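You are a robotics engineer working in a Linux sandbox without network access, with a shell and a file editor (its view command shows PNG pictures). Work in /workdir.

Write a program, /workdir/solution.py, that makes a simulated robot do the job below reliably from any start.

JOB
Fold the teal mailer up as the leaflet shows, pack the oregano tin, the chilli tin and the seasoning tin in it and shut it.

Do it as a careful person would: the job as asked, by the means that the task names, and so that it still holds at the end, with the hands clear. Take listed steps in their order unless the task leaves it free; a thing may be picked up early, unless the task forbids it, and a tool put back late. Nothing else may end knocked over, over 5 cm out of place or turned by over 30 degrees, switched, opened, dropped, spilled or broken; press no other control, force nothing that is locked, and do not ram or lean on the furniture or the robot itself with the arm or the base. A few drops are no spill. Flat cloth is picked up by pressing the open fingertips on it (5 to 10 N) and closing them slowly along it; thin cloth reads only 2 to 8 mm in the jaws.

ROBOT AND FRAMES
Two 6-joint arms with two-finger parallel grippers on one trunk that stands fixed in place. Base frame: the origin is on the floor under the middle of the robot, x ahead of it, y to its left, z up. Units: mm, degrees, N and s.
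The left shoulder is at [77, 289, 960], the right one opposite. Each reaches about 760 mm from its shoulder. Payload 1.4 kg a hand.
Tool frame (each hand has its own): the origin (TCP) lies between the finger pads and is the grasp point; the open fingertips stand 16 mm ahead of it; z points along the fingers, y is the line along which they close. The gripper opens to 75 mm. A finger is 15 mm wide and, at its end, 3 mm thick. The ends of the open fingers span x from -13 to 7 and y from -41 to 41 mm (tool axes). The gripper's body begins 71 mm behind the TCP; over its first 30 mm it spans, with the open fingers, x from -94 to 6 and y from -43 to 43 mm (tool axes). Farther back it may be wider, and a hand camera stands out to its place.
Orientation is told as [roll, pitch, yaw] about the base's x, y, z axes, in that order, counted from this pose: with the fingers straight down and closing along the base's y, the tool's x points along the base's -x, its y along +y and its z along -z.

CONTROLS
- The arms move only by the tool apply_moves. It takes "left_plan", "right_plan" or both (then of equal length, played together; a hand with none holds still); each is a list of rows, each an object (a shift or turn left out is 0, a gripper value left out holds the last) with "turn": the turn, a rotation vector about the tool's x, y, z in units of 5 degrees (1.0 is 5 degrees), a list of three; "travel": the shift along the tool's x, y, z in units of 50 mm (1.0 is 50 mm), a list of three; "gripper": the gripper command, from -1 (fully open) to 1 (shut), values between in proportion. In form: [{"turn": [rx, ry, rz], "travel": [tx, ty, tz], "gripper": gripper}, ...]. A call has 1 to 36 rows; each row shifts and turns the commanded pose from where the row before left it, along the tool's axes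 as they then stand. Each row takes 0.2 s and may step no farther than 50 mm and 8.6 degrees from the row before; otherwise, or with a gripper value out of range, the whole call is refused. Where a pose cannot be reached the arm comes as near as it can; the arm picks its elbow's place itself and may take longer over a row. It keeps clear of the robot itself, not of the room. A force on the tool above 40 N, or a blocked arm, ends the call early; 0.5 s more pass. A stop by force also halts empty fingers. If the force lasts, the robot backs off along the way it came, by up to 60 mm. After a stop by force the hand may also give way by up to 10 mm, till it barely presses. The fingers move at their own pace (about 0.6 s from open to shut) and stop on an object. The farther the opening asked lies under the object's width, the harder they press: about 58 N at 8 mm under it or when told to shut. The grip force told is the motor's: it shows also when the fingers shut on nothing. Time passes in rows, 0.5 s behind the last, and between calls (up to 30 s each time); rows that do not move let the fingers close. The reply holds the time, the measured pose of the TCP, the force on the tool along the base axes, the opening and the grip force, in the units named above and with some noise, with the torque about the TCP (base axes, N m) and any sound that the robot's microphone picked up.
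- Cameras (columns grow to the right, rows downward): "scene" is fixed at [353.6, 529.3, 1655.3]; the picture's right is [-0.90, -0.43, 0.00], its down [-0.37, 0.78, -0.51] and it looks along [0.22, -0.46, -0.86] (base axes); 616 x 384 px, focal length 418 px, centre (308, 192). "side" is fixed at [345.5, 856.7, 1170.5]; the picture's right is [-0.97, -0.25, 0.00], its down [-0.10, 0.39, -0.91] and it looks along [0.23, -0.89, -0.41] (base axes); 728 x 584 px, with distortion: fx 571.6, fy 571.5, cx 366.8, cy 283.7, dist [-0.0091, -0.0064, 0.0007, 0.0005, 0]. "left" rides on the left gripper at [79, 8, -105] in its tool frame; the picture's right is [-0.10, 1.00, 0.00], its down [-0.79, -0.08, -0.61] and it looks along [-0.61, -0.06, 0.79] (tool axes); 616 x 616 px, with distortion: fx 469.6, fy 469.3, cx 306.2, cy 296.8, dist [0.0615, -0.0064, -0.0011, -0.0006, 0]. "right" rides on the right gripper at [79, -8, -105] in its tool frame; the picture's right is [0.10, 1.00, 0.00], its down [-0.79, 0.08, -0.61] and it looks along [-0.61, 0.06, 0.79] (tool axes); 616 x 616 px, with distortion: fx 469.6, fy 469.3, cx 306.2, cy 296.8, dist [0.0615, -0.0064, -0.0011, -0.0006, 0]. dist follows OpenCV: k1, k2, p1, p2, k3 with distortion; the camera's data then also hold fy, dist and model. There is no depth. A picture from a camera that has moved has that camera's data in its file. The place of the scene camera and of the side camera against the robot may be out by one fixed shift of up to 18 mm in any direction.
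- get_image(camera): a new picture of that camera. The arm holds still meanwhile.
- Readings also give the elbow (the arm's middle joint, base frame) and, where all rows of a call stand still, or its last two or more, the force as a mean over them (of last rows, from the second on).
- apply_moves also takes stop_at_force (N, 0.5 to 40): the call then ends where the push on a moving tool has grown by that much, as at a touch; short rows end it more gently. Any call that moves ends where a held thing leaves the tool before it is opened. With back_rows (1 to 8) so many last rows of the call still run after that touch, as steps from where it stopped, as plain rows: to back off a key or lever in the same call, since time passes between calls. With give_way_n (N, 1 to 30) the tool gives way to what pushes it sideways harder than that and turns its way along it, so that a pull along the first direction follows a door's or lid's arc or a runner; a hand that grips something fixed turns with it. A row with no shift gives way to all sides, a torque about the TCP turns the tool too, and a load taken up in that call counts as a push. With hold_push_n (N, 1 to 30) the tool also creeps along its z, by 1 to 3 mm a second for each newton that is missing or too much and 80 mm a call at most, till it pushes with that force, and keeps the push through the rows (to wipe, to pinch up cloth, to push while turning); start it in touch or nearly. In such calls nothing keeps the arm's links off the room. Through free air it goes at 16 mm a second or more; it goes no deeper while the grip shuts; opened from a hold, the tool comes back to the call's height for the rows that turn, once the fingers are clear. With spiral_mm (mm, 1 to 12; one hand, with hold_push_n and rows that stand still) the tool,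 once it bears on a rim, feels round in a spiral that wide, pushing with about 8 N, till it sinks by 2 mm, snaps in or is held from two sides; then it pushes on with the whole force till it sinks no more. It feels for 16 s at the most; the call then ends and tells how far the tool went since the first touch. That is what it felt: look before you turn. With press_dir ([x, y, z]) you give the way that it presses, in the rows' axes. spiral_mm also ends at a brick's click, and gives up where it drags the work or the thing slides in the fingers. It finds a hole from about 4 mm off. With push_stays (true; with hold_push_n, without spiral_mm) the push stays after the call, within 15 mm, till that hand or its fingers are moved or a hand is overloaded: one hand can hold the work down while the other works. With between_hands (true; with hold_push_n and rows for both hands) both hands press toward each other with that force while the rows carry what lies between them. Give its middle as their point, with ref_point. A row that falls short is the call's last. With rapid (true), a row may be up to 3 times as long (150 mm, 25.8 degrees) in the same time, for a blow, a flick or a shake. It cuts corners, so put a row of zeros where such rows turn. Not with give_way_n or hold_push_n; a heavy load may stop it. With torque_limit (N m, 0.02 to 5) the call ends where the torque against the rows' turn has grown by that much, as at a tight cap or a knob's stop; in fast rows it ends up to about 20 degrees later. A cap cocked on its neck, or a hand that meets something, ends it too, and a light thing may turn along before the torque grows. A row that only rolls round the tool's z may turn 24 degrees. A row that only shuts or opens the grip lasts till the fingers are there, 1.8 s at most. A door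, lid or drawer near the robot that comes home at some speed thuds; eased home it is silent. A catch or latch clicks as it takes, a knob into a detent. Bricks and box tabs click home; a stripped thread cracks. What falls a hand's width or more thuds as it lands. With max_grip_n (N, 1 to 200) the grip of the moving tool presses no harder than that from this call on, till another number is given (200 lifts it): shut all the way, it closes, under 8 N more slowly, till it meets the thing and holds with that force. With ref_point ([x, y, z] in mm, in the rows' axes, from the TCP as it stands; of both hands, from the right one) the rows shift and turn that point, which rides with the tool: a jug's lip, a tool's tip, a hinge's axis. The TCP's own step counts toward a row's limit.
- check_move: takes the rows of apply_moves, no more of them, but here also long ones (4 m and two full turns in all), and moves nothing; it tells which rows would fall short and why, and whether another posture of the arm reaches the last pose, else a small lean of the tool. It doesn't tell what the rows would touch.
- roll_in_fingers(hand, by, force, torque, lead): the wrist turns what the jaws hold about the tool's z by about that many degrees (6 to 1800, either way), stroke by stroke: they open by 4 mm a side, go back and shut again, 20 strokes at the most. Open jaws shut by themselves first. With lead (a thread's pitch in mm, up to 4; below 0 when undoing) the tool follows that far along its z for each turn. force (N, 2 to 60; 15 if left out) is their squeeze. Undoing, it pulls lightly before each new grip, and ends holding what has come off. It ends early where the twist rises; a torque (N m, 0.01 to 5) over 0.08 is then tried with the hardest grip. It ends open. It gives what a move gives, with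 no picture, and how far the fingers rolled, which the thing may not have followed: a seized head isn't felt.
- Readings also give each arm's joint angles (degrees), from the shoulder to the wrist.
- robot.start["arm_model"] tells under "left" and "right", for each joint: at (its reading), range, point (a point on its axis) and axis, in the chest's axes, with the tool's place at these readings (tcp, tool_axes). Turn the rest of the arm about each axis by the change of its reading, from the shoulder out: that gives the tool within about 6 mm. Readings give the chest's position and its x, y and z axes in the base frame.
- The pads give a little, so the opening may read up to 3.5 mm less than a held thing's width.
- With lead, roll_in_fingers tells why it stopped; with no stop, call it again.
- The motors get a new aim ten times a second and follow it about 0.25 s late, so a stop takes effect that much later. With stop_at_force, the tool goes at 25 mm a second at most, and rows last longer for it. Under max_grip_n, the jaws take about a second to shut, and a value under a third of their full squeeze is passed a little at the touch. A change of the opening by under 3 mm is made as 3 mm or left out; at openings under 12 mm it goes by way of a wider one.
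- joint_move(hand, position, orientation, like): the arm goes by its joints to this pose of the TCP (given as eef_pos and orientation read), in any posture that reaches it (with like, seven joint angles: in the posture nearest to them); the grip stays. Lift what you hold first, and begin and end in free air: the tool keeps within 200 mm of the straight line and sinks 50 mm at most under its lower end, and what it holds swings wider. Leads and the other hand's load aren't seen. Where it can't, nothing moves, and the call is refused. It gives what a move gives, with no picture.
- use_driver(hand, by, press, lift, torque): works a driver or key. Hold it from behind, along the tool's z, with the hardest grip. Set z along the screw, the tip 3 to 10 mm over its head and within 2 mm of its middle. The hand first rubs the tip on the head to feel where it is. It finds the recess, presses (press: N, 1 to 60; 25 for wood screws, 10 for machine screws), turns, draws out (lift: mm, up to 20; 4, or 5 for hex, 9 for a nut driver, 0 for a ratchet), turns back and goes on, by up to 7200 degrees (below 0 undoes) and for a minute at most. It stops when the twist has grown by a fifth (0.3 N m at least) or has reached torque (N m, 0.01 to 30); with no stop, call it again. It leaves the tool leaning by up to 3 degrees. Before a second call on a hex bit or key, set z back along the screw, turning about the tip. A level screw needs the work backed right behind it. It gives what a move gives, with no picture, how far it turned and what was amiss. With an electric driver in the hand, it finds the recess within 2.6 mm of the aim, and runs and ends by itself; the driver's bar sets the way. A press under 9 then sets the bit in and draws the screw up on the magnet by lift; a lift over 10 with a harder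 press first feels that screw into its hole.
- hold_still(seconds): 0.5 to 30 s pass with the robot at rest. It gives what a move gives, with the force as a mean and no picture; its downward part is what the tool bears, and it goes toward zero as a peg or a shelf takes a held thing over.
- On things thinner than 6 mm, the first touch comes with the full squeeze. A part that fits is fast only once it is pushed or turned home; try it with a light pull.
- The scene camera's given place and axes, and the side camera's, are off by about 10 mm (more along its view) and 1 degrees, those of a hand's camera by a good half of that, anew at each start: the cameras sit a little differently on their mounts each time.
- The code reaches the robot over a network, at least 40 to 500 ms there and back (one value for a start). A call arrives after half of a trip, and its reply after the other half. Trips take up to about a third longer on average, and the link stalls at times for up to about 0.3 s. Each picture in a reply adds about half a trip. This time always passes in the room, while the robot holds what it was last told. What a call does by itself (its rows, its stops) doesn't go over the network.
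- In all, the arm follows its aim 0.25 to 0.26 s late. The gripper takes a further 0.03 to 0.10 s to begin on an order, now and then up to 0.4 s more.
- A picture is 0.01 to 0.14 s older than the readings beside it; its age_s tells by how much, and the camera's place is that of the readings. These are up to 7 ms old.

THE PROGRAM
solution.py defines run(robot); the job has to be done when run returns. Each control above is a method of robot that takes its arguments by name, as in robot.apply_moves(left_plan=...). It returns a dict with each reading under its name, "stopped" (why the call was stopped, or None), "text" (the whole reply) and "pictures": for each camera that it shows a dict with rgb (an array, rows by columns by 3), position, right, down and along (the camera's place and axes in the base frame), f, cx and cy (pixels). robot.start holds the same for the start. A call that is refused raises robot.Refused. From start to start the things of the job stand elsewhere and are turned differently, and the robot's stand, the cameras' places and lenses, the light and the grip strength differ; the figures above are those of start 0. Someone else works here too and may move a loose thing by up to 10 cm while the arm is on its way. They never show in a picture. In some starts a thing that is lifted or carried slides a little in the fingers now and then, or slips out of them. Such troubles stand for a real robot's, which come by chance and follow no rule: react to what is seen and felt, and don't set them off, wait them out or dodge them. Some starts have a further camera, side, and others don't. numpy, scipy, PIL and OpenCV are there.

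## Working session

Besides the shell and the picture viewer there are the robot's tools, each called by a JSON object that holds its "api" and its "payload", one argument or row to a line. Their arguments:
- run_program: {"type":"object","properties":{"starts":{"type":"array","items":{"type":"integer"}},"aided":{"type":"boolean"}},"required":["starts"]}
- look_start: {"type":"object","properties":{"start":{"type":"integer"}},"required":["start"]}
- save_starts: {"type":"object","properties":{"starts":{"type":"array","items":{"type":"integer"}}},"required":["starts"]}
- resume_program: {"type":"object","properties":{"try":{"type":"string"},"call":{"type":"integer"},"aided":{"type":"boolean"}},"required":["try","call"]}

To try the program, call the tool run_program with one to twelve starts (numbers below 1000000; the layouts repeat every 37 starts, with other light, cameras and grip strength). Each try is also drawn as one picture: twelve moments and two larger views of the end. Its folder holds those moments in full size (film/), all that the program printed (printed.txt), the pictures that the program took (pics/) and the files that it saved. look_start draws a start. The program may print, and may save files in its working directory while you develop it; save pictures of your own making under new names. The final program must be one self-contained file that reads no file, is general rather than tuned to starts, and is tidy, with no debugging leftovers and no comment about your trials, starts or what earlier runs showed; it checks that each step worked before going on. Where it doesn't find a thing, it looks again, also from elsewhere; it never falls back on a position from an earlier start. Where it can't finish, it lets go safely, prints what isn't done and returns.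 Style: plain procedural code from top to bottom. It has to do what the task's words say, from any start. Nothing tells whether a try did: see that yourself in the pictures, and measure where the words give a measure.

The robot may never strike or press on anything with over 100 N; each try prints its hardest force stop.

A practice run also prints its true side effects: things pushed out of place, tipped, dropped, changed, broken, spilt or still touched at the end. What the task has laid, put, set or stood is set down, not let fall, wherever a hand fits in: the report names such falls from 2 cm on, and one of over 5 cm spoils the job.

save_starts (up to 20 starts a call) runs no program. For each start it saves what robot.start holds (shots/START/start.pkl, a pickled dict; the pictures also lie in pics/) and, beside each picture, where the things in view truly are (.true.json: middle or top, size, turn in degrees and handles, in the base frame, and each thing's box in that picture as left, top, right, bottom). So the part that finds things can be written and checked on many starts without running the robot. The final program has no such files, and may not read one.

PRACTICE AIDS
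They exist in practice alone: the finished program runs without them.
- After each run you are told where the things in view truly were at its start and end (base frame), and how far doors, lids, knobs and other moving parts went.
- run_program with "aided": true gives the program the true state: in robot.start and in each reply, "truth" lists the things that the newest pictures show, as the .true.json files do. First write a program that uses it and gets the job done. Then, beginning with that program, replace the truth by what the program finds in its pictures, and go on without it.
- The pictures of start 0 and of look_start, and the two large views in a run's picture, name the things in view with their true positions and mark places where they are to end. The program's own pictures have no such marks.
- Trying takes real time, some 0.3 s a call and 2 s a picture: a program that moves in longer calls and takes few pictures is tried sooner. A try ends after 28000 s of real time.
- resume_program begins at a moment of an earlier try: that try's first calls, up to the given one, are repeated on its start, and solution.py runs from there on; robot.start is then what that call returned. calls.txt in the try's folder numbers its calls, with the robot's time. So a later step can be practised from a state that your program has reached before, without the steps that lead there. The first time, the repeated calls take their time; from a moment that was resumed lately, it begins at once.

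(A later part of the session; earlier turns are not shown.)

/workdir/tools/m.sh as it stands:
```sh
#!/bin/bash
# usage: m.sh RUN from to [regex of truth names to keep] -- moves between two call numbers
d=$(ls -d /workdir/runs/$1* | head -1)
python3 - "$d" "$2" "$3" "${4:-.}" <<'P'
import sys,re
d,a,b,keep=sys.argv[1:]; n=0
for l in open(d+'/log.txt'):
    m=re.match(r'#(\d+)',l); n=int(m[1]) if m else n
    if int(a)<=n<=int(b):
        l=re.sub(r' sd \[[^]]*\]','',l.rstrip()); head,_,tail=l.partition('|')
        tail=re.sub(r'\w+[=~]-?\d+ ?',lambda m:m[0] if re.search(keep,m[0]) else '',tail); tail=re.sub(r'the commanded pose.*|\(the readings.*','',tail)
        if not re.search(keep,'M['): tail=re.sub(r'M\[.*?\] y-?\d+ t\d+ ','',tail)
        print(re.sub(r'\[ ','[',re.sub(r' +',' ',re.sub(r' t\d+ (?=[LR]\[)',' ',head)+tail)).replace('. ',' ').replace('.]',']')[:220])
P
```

```bash
cd /workdir && tools/m.sh 061 696 800 'lid|tuck|back|M|w[LR]' | grep -v '   aim' | cut -c1-210; ls runs | tail -22
```

```text
#696 look 167/196 m729 [2.9 -0.5 0 ] back=90(1.2) lid=-5(1.9) tuck=56(0.9) wing L=89(0.6) M[402 28 741] y-66 t0 back=90 lid=-6 tuck=56 wL=90 wR=90
STATE tuck call 696
===== shut
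make_way left 0 [388.4 34 -65.2] 11.6 shut_lid
#697 R[92.4 -24.2 37.6] F[1 -1 -0] w8.9 M[401 28 742] y-66 t0 back=90 lid=-6 tuck=56 wL=90 wR=90
#698 R[90.4 -32 86.9] F[-1 0 -2] w33.8 M[401 28 741] y-66 t0 back=90 lid=-6 tuck=56 wL=90 wR=90
#699 R[356.4 -255.3 184.3] F[-6 -3 -2] w33.8 M[401 28 741] y-66 t0 back~90 lid=-6 tuck=56 wL=90 wR=90
#700 L[-71.8 -38.1 230.1] F[-1 -0 -1] w0.0 M[401 28 741] y-66 t0 back~90 lid=-6 tuck=56 wL=90 wR=90
#702 L[-33.7 -10.8 288 ] F[-3 -1 -2] w0.0 M[401 28 741] y-66 t0 back~90 lid=-6 tuck=56 wL=90 wR=90
#703 look 237/273 m694 [-1.1 1.7 0.2] back=90(1.2) lid=-5(1.9) tuck=55(0.8) wing L=89(0.5) wing R=90(1.0) M[401 28 741] y-66 t0 back~90 lid=-6 tuck=56 wL=90 wR=90
#704 L[20.7 76.4 231.9] F[-9 -6 -5] w72.1 M[401 28 741] y-66 t0 back=90 lid=-6 tuck=56 wL=90 wR=90
#705 L[19.7 77.7 205.3] F[-5 -4 -1] w72.1 M[401 28 741] y-66 t0 back=90 lid=-5 tuck=60 wL=90 wR=90
 aim [15 42.4 202 ] f 0.5 lag 0.3 [0 0.7 -0.3]
#706 L[20.3 64 199.1] F[10 7 5] w72.1 M[401 28 741] y-66 t0 back=90 tuck=64 wL=90 wR=90
 aim [15 22.7 197.7] f 0.8 lag 0.7 [-0.8 -5.3 -0.7]
#707 L[20.2 40.1 184.5] F[9 8 4] w72.1 M[401 28 741] y-66 t0 back=91 lid=9 tuck=70 wL=90 wR=90
 aim [15 3.4 189.6] f 1.6 lag -3.0 [-0.8 -1.1 3 ]
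#708 L[19 21.7 173 ] F[7 4 3] w72.1 M[401 28 741] y-66 t0 back=91 lid=16 tuck=70 wL=90 wR=90
 aim [15 -14.2 178.4] f 1.6 lag -0.9 [0.3 -0.9 0.9]
#709 L[18.8 3.3 156.5] F[-5 -3 -1] w67.2 M[401 28 741] y-66 t0 back=91 lid=24 tuck=75 wL=90 wR=90
 aim [15 -29.7 163.5] f 1.6 lag -0.3 [0.6 0.3 0.3]
#710 L[19.1 -11.4 142.6] F[5 3 3] w63.2 M[401 28 741] y-66 t0 back=91 lid=30 tuck=78 wL=90 wR=90
 aim [15 -42.6 148.6] f 1.8 lag 2.3 [0.2 -0.3 -2.3]
#711 R[117.6 -77.4 208.8] F[-4 -8 -2] w0.0 M[401 28 741] y-66 t0 back=91 lid=30 tuck=78 wL=90 wR=90
 fly right size 110 lack 22 ends [30.2 32.8] ['survey', 'inspect', 'tuck_in']
#713 R[47.9 -124 237.1] F[-0 4 1] w0.0 M[401 28 741] y-66 t0 back=91 lid=30 tuck=78 wL=90 wR=90
#714 R[53.6 -53.3 326 ] F[4 -6 -6] w0.0 M[401 28 741] y-66 t0 back=91 lid=30 tuck=78 wL=90 wR=90
#715 look 235/278 m323 [-1.4 -3.1 -0 ] lid=33(0.2) tuck=77(0.9) M[401 28 741] y-66 t0 back=91 lid=30 tuck=78 wL=90 wR=90
STATE m call 715
#716 L[18.1 -17.3 125 ] F[2 -1 3] w45.6 M[402 28 741] y-66 t0 back=91 lid=44 tuck=93 wL=90 wR=90 left hand out of reach, approached as far as the arm can: row 11 (row 11: the arm would meet the other arm; short
#717 look 30/33 m33 [2.9 0.2 0.2] lid=57(4.8) tuck=103(2.3) M[402 28 741] y-66 t0 back=91 lid=44 tuck=93 wL=90 wR=90
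#718 L[15 -17 125.2] F[-5 -5 1] w39.4 M[405 30 742] y-66 t0 back=91 lid=47 tuck=90 wL=90 wR=90 left hand out of reach, approached as far as the arm can: row 1 (row 1: the arm would meet the other arm; short by 
#719 look 29/31 m24 [0.3 4 0.5] lid=50(1.0) tuck=115(6.0) M[407 30 741] y-66 t0 back=91 lid=47 tuck=88 wL=90 wR=90
#720 L[14.5 -21.3 125.3] F[1 -1 2] w34.8 M[408 31 741] y-66 t0 back=91 lid=48 tuck=87 wL=90 wR=90 left hand out of reach, approached as far as the arm can: row 1 (row 1: the arm would meet the other arm; short 
#721 look 31/35 m25 [0.1 1.6 0.1] lid=67(4.9) tuck=103(2.1) M[408 31 741] y-66 t0 back=91 lid=48 tuck=87 wL=90 wR=90
tuck tip -56.7 54.8
STATE n call 721
#722 L[14.4 -23 125.3] F[1 -2 2] w34.8 M[408 31 741] y-66 t0 back=91 lid=48 tuck=87 wL=90 wR=90 left hand out of reach, approached as far as the arm can: row 1 (row 1: the arm would meet the other arm; short by
#723 L[14.3 -22.6 125 ] F[0 -1 2] w67.8 M[408 31 741] y-66 t0 back=91 lid=47 tuck=73 wL=90 wR=90 left hand out of reach, approached as far as the arm can: row 1 (row 1: the arm would meet the other arm; short b
#725 L[14.2 -22.5 125 ] F[1 -0 1] w67.8 M[408 31 741] y-66 t0 back=91 lid=47 tuck=73 wL=90 wR=90 left hand out of reach, approached as far as the arm can: row 1 (row 1: the arm would meet the other arm; short b
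#726 L[-446.6 111.1 186.9] F[2 -3 -2] w67.8 M[409 117 741] y-85 t0 back~91 lid=26 tuck=56 wL=90 wR=90
#727 R[126.8 -116.6 233 ] F[-1 4 2] w0.0 M[409 117 741] y-85 t0 back~91 lid=26 tuck=56 wL=90 wR=90
#729 R[23.7 -29.5 237.5] F[3 -3 -2] w0.0 M[409 117 741] y-85 t0 back=91 lid=26 tuck=56 wL=90 wR=90
#730 look 60/351 m507 [-105.8 28.4 -5.2] lid=29(0.5) tuck=75(3.1) M[409 117 741] y-85 t0 back=91 lid=26 tuck=56 wL=90 wR=90
#731 R[133.5 -193 219.3] F[1 4 4] w0.0 M[409 117 741] y-85 t0 back~91 lid~26 tuck=56 wL=90 wR=90
#732 look 229/305 m322 [-81 39 -19.4] lid=28(0.3) tuck=56(0.9) M[409 117 741] y-85 t0 back~91 lid~26 tuck=56 wL=90 wR=90
 fly right size 45 lack 0 ends [30.2 5.5] ['park', 'shut_lid', 'stages']
#733 R[510 -143.2 182.5] F[-0 2 1] w0.0 M[409 117 741] y-85 t0 back~91 lid=26 tuck=56 wL=90 wR~90
#734 L[15.7 8.4 184.6] F[4 8 2] w70.7 M[409 117 741] y-85 t0 back=91 lid=26 tuck=56 wL=90 wR=90
#735 L[12.1 6.5 158.1] F[-1 -5 0] w70.7 M[409 117 741] y-85 t0 back=91 lid=28 tuck=61 wL=90 wR=90
 aim [15 -29.9 170.2] f 2.2 lag -4.8 [7 -1.4 4.8]
#736 L[12.6 3.7 155.7] F[0 1 0] w70.7 M[409 117 741] y-85 t0 back=91 lid=30 tuck=62 wL=90 wR=90
 aim [15 -32.8 167.7] f 1.3 lag -4.8 [6.5 -1.9 4.8]
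#737 L[14.9 1 155.1] F[-1 -1 1] w70.7 M[409 117 741] y-85 t0 back=91 lid=30 tuck=62 wL=90 wR=90
 aim [15 -35.6 165.1] f 0.5 lag -2.7 [4.3 -2.4 2.7]
#738 L[17.4 -4.1 152 ] F[1 3 1] w67.8 M[410 117 741] y-85 t0 back=91 lid=32 tuck=62 wL=90 wR=90
 aim [15 -38.3 162.4] f 0.0 lag -2.8 [1.8 -0.5 2.8]
#739 L[18.2 -6.3 150.2] F[2 5 3] w67.8 M[410 116 741] y-85 t0 back=91 lid=33 tuck=61 wL=90 wR=90
 aim [15 -41 159.5] f 0.0 lag -1.4 [0.9 -1.4 1.4]
#740 L[19.3 -11.2 146.3] F[-0 0 2] w67.8 M[410 116 741] y-85 t0 back=91 lid=35 tuck=61 wL=90 wR=90
 aim [15 -43.6 156.4] f 0.0 lag -1.8 [-0.2 0.5 1.8]
 fly right size 45 lack 0 ends [5.5 66.1] ['survey', 'inspect', 'tuck_in']
#741 R[146.5 -91.4 229.1] F[1 -1 -0] w0.0 M[410 116 741] y-85 t0 back=91 lid=34 tuck=62 wL=90 wR=90
#743 R[112.8 -29.8 322.7] F[-0 -0 2] w0.0 M[410 116 741] y-85 t0 back=91 lid=34 tuck=62 wL=90 wR=90
#744 look 223/267 m540 [-0.1 -0.2 0.3] lid=37(0.2) tuck=61(0.8) M[410 116 741] y-85 t0 back=91 lid=34 tuck=62 wL=90 wR=90
STATE m call 744
#745 L[11.8 -17.7 105.3] F[1 1 2] w40.5 M[431 122 741] y-84 t0 back=91 lid=61 tuck=80 wL=90 wR=90
#746 look 34/62 m250 [-24 19.4 0.4] lid=44(5.0) tuck=105(6.0) M[431 122 741] y-84 t0 back=91 lid=61 tuck=80 wL=90 wR=90
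#747 R[146 -101.9 236.7] F[-2 6 2] w0.0 M[433 122 741] y-84 t0 back=91 lid=61 tuck=76 wL=90 wR=90
#749 R[98.7 -10 304.4] F[1 -2 -1] w0.0 M[434 122 741] y-84 t0 back=91 lid=61 tuck=75 wL=90 wR=90
#750 look 90/189 m249 [-0.1 23.1 0.8] lid=46(2.7) tuck=105(6.0) M[434 122 741] y-84 t0 back=91 lid=61 tuck=75 wL=90 wR=90
#751 R[136 -104.6 220.5] F[-1 7 2] w0.0 M[434 122 741] y-84 t0 back=91 lid=61 tuck=73 wL=90 wR=90
#752 look 94/197 m328 [-2.6 24 0.9] lid=51(0.4) tuck=115(6.0) M[434 122 741] y-84 t0 back=91 lid=61 tuck=73 wL=90 wR=90
#753 R[102.8 -100.8 290.4] F[2 -3 -3] w0.0 M[435 122 741] y-84 t0 back=91 lid=61 tuck=73 wL=90 wR=90
#754 look 105/243 m231 [-4.3 29.1 0.6] lid=51(0.5) tuck=116(4.1) M[435 122 741] y-84 t0 back=91 lid=61 tuck=73 wL=90 wR=90
#755 R[186.3 -0.2 243.7] F[-4 -8 -1] w0.0 M[435 122 741] y-84 t0 back=91 lid=62 tuck=72 wL=90 wR=90
#756 look 59/243 m279 [-9.9 10.9 9 ] lid=59(1.4) tuck=114(3.9) M[435 122 741] y-84 t0 back=91 lid=62 tuck=72 wL=90 wR=90
FAILED shut GiveUp('the mailer does not look as it should')
041_start12
042_start12
043_start12
044_start12
045_start12
046_start12
047_start12
048_start12
049_start12
050_start12
050_start5
051_start12
052_start12
053_start12
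054_start12
055_start12
056_start12
057_start12
058_start12
059_start12
060_start12
061_start12
```

```bash
cd /workdir && tools/m.sh 048 452 500 'lid|tuck|back|M|w[LR]' | cut -c1-190; ls runs/048*/pics | tail -20
```

```text
#452 L[-113.4 -46.1 233.4] F[0 -6 -3] w0 M[391 133 741] y-89 t0 back~91 lid=-9 tuck=58 wL=90 wR=87
#453 look 154/209 moved [-0 0.3 -0.5] back=90(1.1) lid=-8(1.9) tuck=52(3.5) wing L=88(0.6) wing R=87(1.4) M[391 133 741] y-89 t0 back~91 lid=-9 tuck=58 wL=90 wR=87
#454 L[17.2 89.6 233.2] F[-4 -10 -5] w73 M[391 133 741] y-89 t0 back=91 lid=-9 tuck=58 wL=90 wR=87
STATE l call 454
#455 L[16.4 89.5 205.8] F[3 5 2] w73 M[391 133 741] y-89 t0 back=91 lid=-8 tuck=59 wL=90 wR=87
 aim [15 53.1 204.3] f 0.5 lag -2.7 [3 -0 2.7]
#456 L[17.7 72.8 202.5] F[1 3 0] w73 M[386 133 741] y-89 t0 back=91 lid=-5 tuck=60 wL=90 wR=87
 aim [15 31.5 201.6] f 0.0 lag -1.4 [2 -4.7 1.4]
#457 L[18.7 48.7 191.6] F[-2 -4 -1] w73 M[380 132 741] y-90 t0 back=91 lid=2 tuck=67 wL=90 wR=87
 aim [15 10.1 195 ] f 0.4 lag -2.3 [1 -2 2.3]
#458 L[18.9 25.9 178.5] F[-3 -8 -3] w73 M[378 131 742] y-91 t0 back=91 lid=10 tuck=71 wL=90 wR=87
 aim [15 -10.1 183.9] f 0.7 lag -1.5 [0.7 -0.1 1.5]
#459 L[19 4.8 163.8] F[-3 -5 0] w70 M[378 131 741] y-91 t0 back=91 lid=20 tuck=73 wL=90 wR=87
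 aim [15 -28.2 169.1] f 1.1 lag 1.5 [0.6 1.7 -1.5]
#460 L[18.7 -14.7 143.2] F[0 2 3] w65 M[378 131 741] y-91 t0 back=91 lid=30 tuck=78 wL=90 wR=87
 aim [15 -42.9 150.7] f 2.1 lag 1.3 [0.9 3.5 -1.3]
#461 pic ('side',) M[378 131 741] y-91 t0 back=91 beL~90 beR~90 feL~90 feR~90 front=90 inL=98 inR=100 lid=30 outL~90 outR=90 topL=81 topR=80 tuck=78 wL=90 wR=87
#462 R[144.3 -65.1 189.8] F[0 -1 3] w0 M[378 131 741] y-91 t0 back=91 lid=30 tuck=78 wL=90 wR=87
#463 look 134/158 moved [0.5 -12 -0.8] back=91(0.6) lid=30(0.9) tuck=79(1.4) wing R=88(1.1) M[378 131 741] y-91 t0 back=91 lid=30 tuck=78 wL=90 wR=87
#464 R[132.3 85.6 129.6] F[1 -11 -0] w0 M[378 131 741] y-91 t0 back=91 lid=30 tuck=78 wL=90 wR=87
#465 R[22.5 64.9 31.9] F[-5 12 -4] w0 M[378 130 741] y-91 t0 back=91 lid=30 tuck=78 wL=90 wR=87
#466 pic ('side',) M[378 130 741] y-91 t0 back=91 beL~90 beR~90 feL~90 feR=90 front=90 inL~98 inR=100 lid=30 outL~90 outR=90 topL=81 topR=80 tuck=78 wL=90 wR=87
STATE m call 466
#467 L[18.3 -19 125.8] F[2 4 2] w57 R[22.1 65 35.8] F[1 -1 1] w0 M[378 130 741] y-91 t0 back=91 lid=42 tuck=84 wL=90 wR=88
#468 L[17.2 -21.5 117.7] F[1 1 4] w54 R[21.6 64.4 35.1] F[3 -5 1] w0 M[379 130 741] y-91 t0 back=91 lid=48 tuck=90 wL=90 wR=88
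#469 L[17.2 -24.7 110.6] F[0 0 3] w49 R[21.6 64.6 35.2] F[-1 4 -1] w0 M[379 130 741] y-91 t0 back=91 lid=52 tuck=98 wL=90 wR=88
#470 pic ('side',) M[379 130 741] y-91 t0 back=91 beL~90 beR~90 feL~90 feR=90 front=90 inL~98 inR=100 lid=52 outL~90 outR=90 topL=81 topR=80 tuck=98 wL=90 wR=88
#471 L[16 -28.6 102.2] F[1 0 2] w46 R[21.7 65.1 35.3] F[-0 2 -0] w0 M[379 131 741] y-91 t0 back=91 lid=57 tuck=101 wL=90 wR=88
#472 L[15.4 -29.7 96.2] F[0 0 2] w41 R[21.7 65.2 35.4] F[-1 2 -0] w0 M[379 131 741] y-91 t0 back=91 lid=61 tuck=107 wL=90 wR=88
#473 pic ('side',) M[379 131 741] y-91 t0 back=91 beL~90 beR~90 feL~90 feR=90 front=90 inL~98 inR=100 lid=61 outL~90 outR=90 topL=81 topR=80 tuck=107 wL=90 wR=88
#474 L[16.5 -33.3 88.5] F[1 0 4] w41 R[21.7 65.2 35.4] F[-0 2 0] w0 M[379 131 741] y-91 t0 back=91 lid=66 tuck=107 wL=90 wR=88
#475 L[16 -35.8 82.6] F[-0 -0 3] w41 R[21.7 65.2 35.4] F[-1 2 -0] w0 M[379 131 741] y-91 t0 back=91 lid=70 tuck=105 wL=90 wR=89
#476 L[15.4 -35.3 78.4] F[-0 -2 6] w44 R[21.8 65.4 35.4] F[-0 3 -0] w0 M[380 131 741] y-91 t0 back=91 lid=73 tuck=105 wL=90 wR=89
#477 pic ('side',) M[380 131 741] y-91 t0 back=91 beL~90 beR~90 feL~90 feR=90 front=90 inL~98 inR=100 lid=73 outL~90 outR=90 topL=81 topR=80 tuck=105 wL=90 wR=89
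STATE n call 477
#478 L[9.4 -59.1 75.4] F[-1 -2 0] w66 R[21.8 67.8 37 ] F[2 -2 -0] w0 M[345 137 741] y-92 t0 back=91 lid=73 tuck=101 wL=90 wR=89
#479 pic ('side',) M[345 137 741] y-92 t0 back=91 beL~90 beR~90 feL~90 feR=90 front=88 inL~98 inR=100 lid=73 outL~90 outR=90 topL=81 topR=80 tuck=101 wL=90 wR=89
#480 L[9.2 -65.1 58 ] F[-1 -2 18] w70 M[344 138 741] y-92 t0 back=91 lid=92 tuck=88 wL=90 wR=89
#482 pic ('side',) M[344 138 741] y-92 t0 back=91 beL~90 beR~90 feL~90 feR=90 front=89 inL~98 inR=100 lid=92 outL~90 outR=90 topL=81 topR=80 tuck=88 wL=90 wR=89
#483 L[16.9 -56.4 127.6] F[0 1 -2] w70 M[346 137 741] y-92 t0 back=91 lid=92 tuck=88 wL=90 wR=89
#484 R[131.6 89.9 122.8] F[-1 2 -2] w0 M[346 137 741] y-92 t0 back=91 lid=92 tuck=88 wL=90 wR=89
#486 pic ('side', 'left') M[346 137 741] y-92 t0 back=91 beL~90 beR~90 feL~90 feR=90 front=89 inL~98 inR=100 lid=92 outL~90 outR=90 topL=81 topR=80 tuck=88 wL=90 wR=89
STATE z call 486ls: cannot access 'runs/048*/pics': No such file or directory
```

```bash
cd /workdir && sed -n 1,200p src/b_vision.py
```

```text
# ---------------------------------------------------------------- the mailer and how it is seen

CARD = 2.9
TABLE = 740.

def mirrored(half):
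    return half + [(-x, y) for x, y in reversed(half)]

# name: (parent, a point of the crease, crease axis, outline), in the flat blank's own frame
PANELS = {
    'floor': (None, (0, 59), (-1, 0), [(98.3, -59), (98.3, 59), (-98.3, 59), (-98.3, -59)]),
    'front': ('floor', (0, -59), (-1, 0), mirrored([(4, -111.8), (8, -114.5), (11, -122), (95.6, -122), (95.6, -59)])),
    'back': ('floor', (0, 59), (1, 0), mirrored([(95.6, 59), (95.6, 122)])),
    'lid': ('back', (0, 122), (1, 0), mirrored([(87, 122), (87, 236.2)])),
    'tuck': ('lid', (0, 236.2), (1, 0), mirrored([(82, 236.2), (82, 272), (79.5, 282), (72, 289.5), (62, 292)])),
}
for _side, _s in (('R', 1), ('L', -1)):
    for _name, _parent, _x, _outline in (
            ('front ear', 'front', 95, [(95, -120), (125, -118), (150, -104), (150, -64), (148, -62), (95, -62)]),
            ('back ear', 'back', 95, [(95, 62), (148, 62), (150, 64), (150, 104), (125, 118), (95, 120)]),
            ('outer', 'floor', 98.3, [(98.3, -60.5), (161.4, -60.5), (161.4, 60.5), (98.3, 60.5)]),
            ('top', 'outer ' + _side, 161.4, [(161.4, -56.5), (168, -56.5), (168, 56.5), (161.4, 56.5)]),
            ('inner', 'top ' + _side, 168, [(168, -56.3), (229.5, -53.5), (229.5, 53.5), (168, 56.3)]),
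            ('wing', 'lid', 87, [(87, 124), (100, 127.5), (110, 133), (120, 142), (130, 155), (140.5, 173),
                                 (140.5, 210.5), (87, 229)])):
        PANELS[_name + ' ' + _side] = (_parent, (_s * _x, 0), (0, -_s), [(_s * x, y) for x, y in _outline][::_s])
SLOTS = [[(x - 2.2, y - 12), (x - 2.2, y + 12), (x + 2.2, y + 12), (x + 2.2, y - 12)]
         for x in (-91.7, 91.7) for y in (-31, 31)]


def edge_samples(name, spacing=5.):
    """Points along a panel's rim, their outward normals, and whether the rim is cut there or a crease."""
    creases = [(A(*v[1]), A(*v[2])) for k, v in PANELS.items() if v[0] and name in (k, v[0])]
    others = [np.float32(v[3]) for k, v in PANELS.items() if k == PANELS[name][0] or v[0] == name]
    points, normals, cut = [], [], []
    for loop in [PANELS[name][3]] + (SLOTS if name == 'floor' else []):
        for a, b in zip(np.array(loop, float), np.roll(np.array(loop, float), -1, 0)):
            count = max(1, int(np.linalg.norm(b - a) / spacing))
            normal = unit([b[1] - a[1], a[0] - b[0]])
            for k in range(count):
                p = a + (b - a) * (k + .5) / count
                points.append([*p, 0])
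                normals.append([*normal, 0])
                cut.append(all(cv2.pointPolygonTest(o, tuple(p + .4 * normal), False) < 0 for o in others))
    return np.array(points), np.array(normals), np.array(cut)


def face_samples(name):
    """Points all over a panel."""
    outline = np.float32(PANELS[name][3])
    low, high = outline.min(0), outline.max(0)
    inner = [(x, y, 0) for x in np.arange(low[0] + 3, high[0], 7.) for y in np.arange(low[1] + 3, high[1], 7.)
             if cv2.pointPolygonTest(outline, (float(x), float(y)), False) > 0]
    return np.r_[inner, EDGES[name][0]]


EDGES = {name: edge_samples(name) for name in PANELS}
FACES = {name: face_samples(name) for name in PANELS}


def panel_poses(angles):
    """Each panel's turn and shift, from its middle plane in the flat blank to the mailer's frame."""
    poses = {None: (np.eye(3), A(0, 0, CARD / 2))}
    for name, (parent, point, axis, _) in PANELS.items():
        R, t = poses[parent]
        fold = turn(A(*axis, 0) * angles.get(name, 0.))
        poses[name] = (R @ fold, t + R @ (A(*point, 0) - fold @ A(*point, 0)))
    del poses[None]
    return poses


def pixels(pic, P):
    """Pixels of points given in the camera's axes."""
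    z = np.maximum(P[..., 2], 1.)
    x, y = P[..., 0] / z, P[..., 1] / z
    k1, k2, p1, p2, k3 = pic.get('dist', np.zeros(5))
    r2 = np.minimum(x * x + y * y, 2.)
    d = 1 + r2 * (k1 + r2 * (k2 + r2 * k3))
    u = x * d + 2 * p1 * x * y + p2 * (r2 + 2 * x * x)
    v = y * d + 2 * p2 * x * y + p1 * (r2 + 2 * y * y)
    return np.stack([pic['f'] * u + pic['cx'], pic.get('fy', pic['f']) * v + pic['cy']], -1)


def rays(pic, uv):
    """Directions of pixels in the camera's axes."""
    K = np.array([[pic['f'], 0, pic['cx']], [0, pic.get('fy', pic['f']), pic['cy']], [0, 0, 1]])
    xy = cv2.undistortPoints(np.array(uv, float).reshape(-1, 1, 2), K, np.array(pic.get('dist', np.zeros(5)), float))
    return np.c_[xy.reshape(-1, 2), np.ones(len(xy))]


def camera_pose(pic):
    u, _, v = np.linalg.svd(np.array([pic['right'], pic['down'], pic['along']], float).T)
    return A(*pic['position']), u @ v


def colours(pic):
    """Adds to a picture how teal each pixel is, and masks of the card and of the robot's dark parts."""
    if 'teal' not in pic:
        rgb = cv2.GaussianBlur(np.array(pic['rgb'], np.float32), (0, 0), .7)
        r, g, b = rgb[..., 0], rgb[..., 1], rgb[..., 2]
        pic['teal'] = np.minimum(g, b * 1.15) - r
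        pic['light'] = g
        pic['card'] = (pic['teal'] > .27 * g + 3) & (b < 1.45 * g)
        grey = (rgb.max(2) - rgb.min(2) < .3 * g + 8) & ~pic['card']
        dark = grey & (g < .6 * np.percentile(g, 85))
        pic['robot'] = cv2.morphologyEx(dark.astype(np.uint8), cv2.MORPH_OPEN, np.ones((7, 7), np.uint8))
    return pic


def first_hit(poses, eye, points):
    """For the rays from the eye through the points: how far along (1 is the point) they first meet card, and which panel."""
    best, which = np.full(len(points), np.inf), np.full(len(points), -1)
    for index, (name, (R, t)) in enumerate(poses.items()):
        e, d = (eye - t) @ R, (points - eye) @ R
        s = (np.sign(e[2]) * CARD / 2 - e[2]) / np.where(abs(d[:, 2]) < 1e-9, 1e-9, d[:, 2])
        x, y = e[0] + s * d[:, 0], e[1] + s * d[:, 1]
        inside = np.zeros(len(points), bool)
        outline = PANELS[name][3]
        for (x0, y0), (x1, y1) in zip(outline, outline[1:] + outline[:1]):
            if y0 != y1:
                inside ^= ((y0 > y) != (y1 > y)) & (x < x0 + (y - y0) * (x1 - x0) / (y1 - y0))
        hit = inside & (s > 0) & (s < best)
        best[hit], which[hit] = s[hit], index
    return best, which


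def visible_edges(pic, eye, axes, angles):
    """Rim points of the faces that the camera sees, and where they and their outward normals fall in the picture."""
    poses = panel_poses(angles)
    local, index, world, out, cut, facing = [], [], [], [], [], []
    for k, (name, (R, t)) in enumerate(poses.items()):
        p, n, c = EDGES[name]
        side = np.sign((eye - t) @ R[:, 2])
        p = p + A(0, 0, side * CARD / 2)
        w = p @ R.T + t
        local.append(p), index.append(np.full(len(p), k)), world.append(w), out.append(n @ R.T), cut.append(c)
        facing.append(abs((eye - w) @ R[:, 2]) / np.linalg.norm(eye - w, axis=1))
    local, index, world, out, cut, facing = map(np.concatenate, (local, index, world, out, cut, facing))
    along = np.cross(out, np.array([R[:, 2] for R, _ in poses.values()])[index])
    C = (world - eye) @ axes
    uv = pixels(pic, C)
    tangent = pixels(pic, C + along @ axes) - uv
    normal = tangent[:, ::-1] * (1, -1) / np.maximum(np.linalg.norm(tangent, axis=1, keepdims=True), 1e-6)
    normal *= np.sign(((pixels(pic, C + out @ axes) - uv) * normal).sum(1))[:, None]
    h, w = pic['rgb'].shape[:2]
    keep = (C[:, 2] > 30) & (facing > .12) & (uv > 4).all(1) & (uv < (w - 5, h - 5)).all(1)
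    keep &= (abs(C[:, :2]) < 1.1 * C[:, 2:]).all(1) & (np.linalg.norm(tangent, axis=1) > .2 * pic['f'] / C[:, 2])
    local, index, world, out, cut, uv, normal, C = (a[keep] for a in (local, index, world, out, cut, uv, normal, C))
    shift = (np.c_[normal, np.zeros(len(uv))] * C[:, 2:] / pic['f']) @ axes.T
    seen = (first_hit(poses, eye, world - 1.5 * shift)[1] == index) & (first_hit(poses, eye, world + 3 * shift)[0] > .97)
    behind = first_hit(poses, eye, world + (3 + 1.2 * CARD * pic['f'] / C[:, 2:]) * shift)[1] >= 0
    rim = ((eye - world) * out).sum(1) / np.linalg.norm(eye - world, axis=1) * CARD * pic['f'] / C[:, 2]
    use = seen & np.where(cut, ~behind | (rim > 1.), ~behind & (rim < 0))
    return {'local': local[use], 'index': index[use], 'uv': uv[use], 'normal': normal[use]}


def find_edges(pic, edges, reach):
    """For each rim point, how far along its normal the teal ends in the picture, and whether that was seen."""
    s = np.arange(-reach - 3, reach + 3.1, .5)
    at = edges['uv'][:, None] + s[None, :, None] * edges['normal'][:, None]
    take = lambda key, order: map_coordinates(pic[key], [at[..., 1], at[..., 0]], order=order, mode='nearest')
    teal, light, robot = take('teal', 1), take('light', 1), take('robot', 0)
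    drop = teal[:, 4:-8] - teal[:, 8:-4]
    inner, level = teal[:, 1:-11], light[:, 1:-11]
    outer = np.minimum(teal[:, 9:-3], teal[:, 11:-1])
    good = (inner > .22 * level + 2) & (outer < .6 * inner) & (robot[:, 12:] == 0) & (robot[:, :-12] == 0) & (robot[:, 9:-3] == 0)
    score = np.where(good, np.minimum(drop / np.maximum(inner, 1), .6) + .001 * drop, 0) * np.exp(-.5 * (s[6:-6] / reach) ** 2)
    k = score.argmax(1)
    rows = np.arange(len(k))
    found = score[rows, k] > .15
    window = np.clip(k[:, None] + 6 + np.arange(-5, 6), 0, len(s) - 1)
    profile = np.clip(teal[rows[:, None], window] / np.maximum(inner[rows, k], 1)[:, None], 0, 1)
    profile = np.minimum.accumulate(profile, axis=1)
    floor = profile[:, -1:]
    width = ((profile - floor) / np.maximum(1 - floor, .2)).sum(1)
    hidden = robot[:, len(s) // 2 - 6:len(s) // 2 + 7].any(1)
    return s[k + 6] + (width - 5.5) * .5, found, hidden


def fit_mailer(views, place, angles, free={}, slack=(8., 3.), reaches=(20, 12, 7, 4, 3)):
    """Fits the mailer's place, its free creases and a small error of each camera to the card's edges in the views.

    A view is a picture with the camera's place, its axes and how far they may be off.  free and slack tell how far
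    each crease and the mailer's place and turn may be off.
    """
    names = list(free)
    shared = 3 + len(names)
    sigma = np.r_[slack[0], slack[0], slack[1], [free[n] for n in names], np.repeat([s for v in views for s in v[3]], 3)]

    def folded(x):
        return {**angles, **{n: angles.get(n, 0.) + d for n, d in zip(names, x[3:])}}

    def camera(x, k):
        own, F = x[shared + 6 * k:][:6], Rz(place[2] + x[2])
        return F.T @ (views[k][1] + own[:3] - A(*(place[:2] + x[:2]), TABLE)), F.T @ turn(own[3:]) @ views[k][2]

    def project(x, edges):
        poses = list(panel_poses(folded(x)).values())
```

```bash
cd /workdir && grep -h -i 'click' runs/0[456]*/log.txt | sed 's/|.*M\[[^]]*\]/|/' | awk '{print $1,$2,$3,$4,$5, $(NF-5),$(NF-4),$(NF-3),$(NF-2),$(NF-1),$NF}' | head -20; tools/m.sh 061 372 411 'outR|topR|inR|back|beR' | grep -v ' aim' | sed 's/L\[[^]]*\] F\[[^]]*\] w[0-9.]*//' | cut -c1-190
```

```text
#322 t612 R[ 98.9 -13. lid=-22 outR=90 topR=79 heard: click, click
#355 t662 L[-96.6 -19.2 98.3] outR=90 topL=80 topR=80 heard: click, click
#354 t661 L[-351. -43.7 181.1] outR=90 topL=80 topR=80 heard: click, click
#411 t1030 L[-62.7 -58. 40. lid=-17 outR=90 topR=81 heard: click, click
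#505 t1255 L[-94. -21.1 19.4] topL=80 topR=81 wL~-4 heard: click, click
#372  R[93 -21.8 3.9] F[0 -0 -1] w12.2 back=82 beR=90 inR=108 outR=90 topR=70 stopped in row 4 (right hand): the held thing left the tool; 
#373  R[94.3 -20.9 4.5] F[-5 4 0] w8.4 back=82 beR=90 inR=111 outR=90 topR=69
#374  R[94.7 -20.2 22.2] F[-0 0 -2] w9.5 back=83 beR=90 inR=110 outR=90 topR=70
#375  R[95.5 -20.4 5.4] F[8 -7 2] w9.5 back=83 beR=90 inR=104 outR=90 topR=76
#376  R[94.1 -21.7 24.9] F[1 0 -0] w10.5 back=83 beR=90 inR=104 outR=90 topR=75
#377  R[94.5 -22.6 4.3] F[-8 6 1] w13.0 back=83 beR=90 inR=102 outR=90 topR=78
#378  R[96.3 -20.8 80.7] F[-7 5 -1] w34.0 back~83 beR=90 inR=102 outR=90 topR=77
#379 R[126 -20.8 195.1] F[-7 8 2] w0.0 back=83 beR~90 inR~102 outR~90 topR=77
#381 R[121.6 22.2 213.9] F[-2 1 1] w0.0 back=83 beR~90 inR~102 outR~90 topR=77
#382 look 133/200 m354 [0.6 1.3 0.3] back=82(0.5) lid=-18(1.2) outer R=79(0.7) top R=60(6.0) inner R=70(6.0) back=83 beR~90 inR~102 outR~90 topR=77
make_way right 0 [438 108.7 -100.9] 14.0 right_back_wall
#383  back=83 beR~90 inR~102 outR~90 topR=77
#384 R[175.2 132.3 116.5] F[-1 5 -1] w0.0 back=83 beR=90 inR=102 outR~90 topR~77
#385  R[179.8 135.2 111.3] F[-1 -3 -1] w0.0 back=91 beR=90 inR~102 outR~90 topR~77
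#386 R[136.9 -24.3 197.1] F[2 -3 -2] w0.0 back=91 beR~90 inR~102 outR~90 topR=77
#388 R[120.4 19.8 214.3] F[1 -2 0] w0.0 back=91 beR~90 inR~102 outR~90 topR~77
#389 look 113/179 m399 [-0.5 -0.6 -0.1] back=91(0.6) lid=-14(1.0) back=91 beR~90 inR~102 outR~90 topR~77
make_way right 0 [437.6 109.2 -100.8] 10.2 roll_side
#390  back=91 beR~90 inR~102 outR~90 topR~77
#391 R[163.7 -23 108.8] F[-3 5 -1] w70.2 back=91 beR=90 inR=102 outR=90 topR=77
#392  R[162.7 -21 74 ] F[1 1 2] w70.2 back=91 beR=90 inR=102 outR=90 topR=77
#393  R[68.9 -14.9 88 ] F[7 -4 6] w70.2 back=91 beR=90 inR=102 outR=90 topR=77
#394  R[68.8 -15.1 87.3] F[6 -3 4] w70.2 back=89 beR=90 inR=102 outR=90 topR=77
#395  R[68.7 -15.1 87.2] F[2 -0 4] w69.9 back=89 beR=90 inR=102 outR=90 topR=77
#396  R[68.4 -15.1 87 ] F[3 4 6] w69.9 back=89 beR=90 inR=102 outR=90 topR=77
#397  R[68.2 -15.3 86.6] F[6 1 7] w69.9 back=89 beR=90 inR=102 outR=90 topR=77
#398  R[68.1 -14.5 74.9] F[8 -5 7] w56.7 back=88 beR=90 inR=102 outR=90 topR=78
#399  R[68.3 -14.3 70.3] F[7 -2 8] w53.7 back=88 beR=90 inR=102 outR=90 topR=78
#400  R[70.2 -13.9 66.8] F[4 -2 11] w48.6 back=88 beR=90 inR=102 outR=90 topR=78
#401  R[73.6 -13.5 64.1] F[-2 4 13] w41.3 back=88 beR=90 inR=102 outR=90 topR=78
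#402  R[77.9 -13.5 61.8] F[4 -0 15] w32.4 back=87 beR=90 inR=102 outR=90 topR=78
#403  R[82.7 -13.3 60.8] F[0 3 17] w23.2 back=87 beR=90 inR=102 outR=90 topR=78
#404  R[75.6 -13 59.9] F[4 -1 20] w38.3 back=87 beR=90 inR=101 outR=90 topR=78
#405  R[97.7 -26.3 79.9] F[6 -5 -1] w34.3 back=87 beR=90 inR=101 outR=90 topR=78
#406 R[127.6 -18.7 192.5] F[-4 5 1] w0.0 back=87 beR~90 inR~101 outR~90 topR=78
#408 R[122.1 21.7 213.2] F[1 -4 -1] w0.0 back=87 beR~90 inR~101 outR~90 topR=78
#409 look 136/206 m311 [-2.4 1.4 0.8] back=87(0.6) lid=-15(1.2) outer R=92(1.2) top R=80(6.0) inner R=100(6.0) back=87 beR~90 inR~101 outR~90 topR=78
 fly right size 45 lack 0 ends [41.3 15.4] ['hover', 'seat_tabs', 'build_side']
#410 R[94.6 -6.6 92.2] F[8 -8 -2] w0.0 back~87 beR=90 inR=101 outR=90 topR=78
#411  R[94.1 -8.7 89.4] F[6 -5 -2] w0.0 back~87 beR=90 inR=98 outR=90 topR=81 heard: click, click
STATE sideR call 411
===== gripR
make_way right 0 [439.2 110.3 -100 ] 14.0 grip_wall
```

```bash
cd /workdir && tools/m.sh 061 438 514 'outL|topL|inL|back|beL|wL|lid' | grep -v ' aim' | sed 's/R\[[^]]*\] F\[[^]]*\] w[0-9.]*//' | cut -c1-170 | awk 'NR<34 || NR>62'
```

```text
#438  back=88 beL~-13 lid=-17 
#439 L[-125.5 -26.9 196 ] F[-2 -5 -3] w0.0 back=88 beL~-13 lid=-17 
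#441 L[-73.4 13.1 204.3] F[0 2 1] w0.0 back=88 beL~-13 lid=-17 left hand out of reach, approached as far as the arm can: row 16 (row 16: the arm would meet the other arm;
#442 L[-73.8 13.1 204.2] F[-5 -5 -2] w0.0 back=88 beL~-13 lid=-17 left hand out of reach, approached as far as the arm can: row 2 (row 2: the arm would meet the other arm
#443 L[-73.5 13.6 205.2] F[5 8 2] w0.0 back=88 beL~-13 lid=-17 left hand out of reach, approached as far as the arm can: row 2 (row 2: the arm would meet the other arm; s
#444 look 195/219 m215 [-1 -2.2 -0.1] back=87(0.6) lid=-16(0.9) back=88 beL~-13 lid=-17 
#445  back=88 beL~-13 lid=-17 
 fly left size 45 lack 0 ends [35.9 43.4] ['hover', 'fold_ear', 'fold_ears']
#446 L[-182.7 85.7 99.1] F[1 -13 0] w0.0 back=88 beL=-13 lid~-17 
#447 L[-120.1 81.9 21.4] F[-0 -8 2] w0.0  back~88 beL=-13 lid~-17 
#448 L[-134.1 60.7 21.8] F[-0 5 -2] w0.0  back~88 beL=9 lid~-17 
#449 L[-138.4 57.2 21.9] F[1 3 -1] w0.0  back~88 beL=12 lid~-17 
#450 L[-137.9 46.6 22.3] F[-0 5 -1] w0.0  back~88 beL=25 lid~-17 
#451 L[-131 34 22.2] F[-1 5 -3] w0.0  back~88 beL=42 lid~-17 
#452 L[-120.5 23.3 23.3] F[-1 4 -2] w0.0  back~88 beL=61 lid~-17 
#453 L[-109.3 20.7 23.8] F[-2 2 -1] w0.0  back~88 beL=75 lid~-17 
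#454 L[-98.7 20.2 24.3] F[-1 -4 -0] w0.0  back~88 beL=90 lid~-17 
#455 L[-88.2 23.3 27.1] F[-2 -4 1] w0.0  back=88 beL=105 lid~-17 wL=-4
#456 L[-80 29.5 25.9] F[-3 -5 1] w0.0  back=88 beL=116 lid~-17 wL=-9
#457 L[-70.7 41.8 24.3] F[-4 -6 1] w0.0  back=86 beL=131 lid~-17 wL=-15
#459 L[-190.5 31.2 92.6] F[0 -1 -2] w0.0  back~86 beL=76 lid~-17 wL=-4
#460 L[-137.1 -23.7 197.6] F[-1 3 -0] w0.0 back=88 beL=76 lid=-20 wL=-4
#462 L[-108.7 13.7 227.8] F[1 -10 -2] w0.0 back=88 beL~76 lid=-20 wL=-4
#463 look 182/206 m233 [4.5 4.3 -2.3] back=85(0.8) lid=-17(1.4) back ear L=70(8.0) back=88 beL~76 lid=-20 wL=-4
#464 L[-131.5 -98.9 200.1] F[-1 5 1] w0.0 back=88 beL=76 lid=-20 wL=-4
#465 look 256/286 m225 [0.3 0 0 ] back=85(0.8) lid=-16(1.4) back ear L=88(8.0) back=88 beL=76 lid=-20 wL=-4
#466 L[-119.1 -55.5 241.5] F[-1 -1 -3] w0.0 back=88 beL=76 lid=-20 wL=-4
#467 look 304/337 m292 [-0 -0.5 -0.1] back=85(0.8) lid=-16(1.4) back ear L=70(8.0) back=88 beL=76 lid=-20 wL=-4
#468 L[-179.8 13.2 219.7] F[-2 4 1] w0.0 back=88 beL=76 lid=-20 wL=-4
#469 look 267/299 m219 [-0.1 0.5 0.4] back=85(0.8) lid=-17(1.5) back ear L=76(1.1) back=88 beL~76 lid=-20 wL=-4
STATE earsL call 469
===== sideL
make_way left 0 [443.5 105.1 -82.8] 14.0 lift_side
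#499 L[-90 -20.1 31.2] F[0 -0 4] w23.0  back=88 beL=90 inL=57 lid~-20 outL=90 topL=99 wL~-4
#500 L[-82.8 -22.3 13.8] F[-1 -3 5] w38.1  back=87 beL=89 inL=53 lid~-20 outL=89 topL=98 wL~-4
#501 L[-89.1 -21.4 15.3] F[-1 1 0] w20.2  back=86 beL=90 inL=90 lid~-20 outL=90 topL=78 wL~-4 stopped in row 4 (left hand): the held thing left the tool; 
#502 L[-94.6 -20.7 16.3] F[-0 -0 -1] w10.3  back=86 beL=90 inL=110 lid~-20 outL=90 topL=69 wL~-4 stopped in row 3 (left hand): the held thing left the tool; 
#503 L[-94.3 -20.4 15 ] F[1 2 8] w8.4  back=86 beL=90 inL=112 lid~-20 outL=90 topL=68 wL~-4
#504 L[-93.7 -21.6 22.9] F[-1 -0 -0] w9.2  back=87 beL=90 inL=109 lid~-20 outL=90 topL=71 wL~-4 stopped in row 8 (left hand): the held thing left the tool; 
#505 L[-94 -21.1 19.4] F[0 -0 8] w9.5  back~87 beL=90 inL=100 lid~-20 outL=90 topL=80 wL~-4 heard: click, click
#506 L[-94.5 -25.2 25.5] F[-1 -1 -2] w10.5  back~87 beL=90 inL=99 lid~-20 outL=90 topL=81 wL~-4
#507 L[-93.6 -23.5 10 ] F[1 3 -0] w12.2  back~87 beL=90 inL=97 lid~-20 outL=90 topL=82 wL~-4
#508 L[-96.5 -26.3 82.5] F[1 0 -2] w33.8  back~87 beL=90 inL=97 lid~-20 outL=90 topL=82 wL=-4
#509 L[-120.1 -23.8 179.9] F[0 1 -2] w0.0 back=89 beL~90 inL~97 lid=-20 outL=90 topL=82 wL=-4
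#511 L[-110.1 13.7 222.6] F[0 -1 -1] w0.0 back=89 beL~90 inL~97 lid=-20 outL~90 topL=82 wL=-4
#512 look 169/195 m161 [0.8 4.1 -0.3] back=87(0.5) lid=-17(0.9) outer L=89(0.5) top L=80(5.9) inner L=100(6.0) back=89 beL~90 inL~97 lid=-20 outL~90 topL=82 wL=-4
#513 L[-92.6 -11.2 93.2] F[-3 -5 1] w0.0 back~89 beL=90 inL=97 lid~-20 outL=90 topL=82 wL=-4
#514 L[-92.7 -11.6 87.6] F[1 5 -1] w0.0  back~89 beL=90 inL=94 lid~-20 outL=90 topL=85 wL=-4
STATE sideL call 514
===== pack
```

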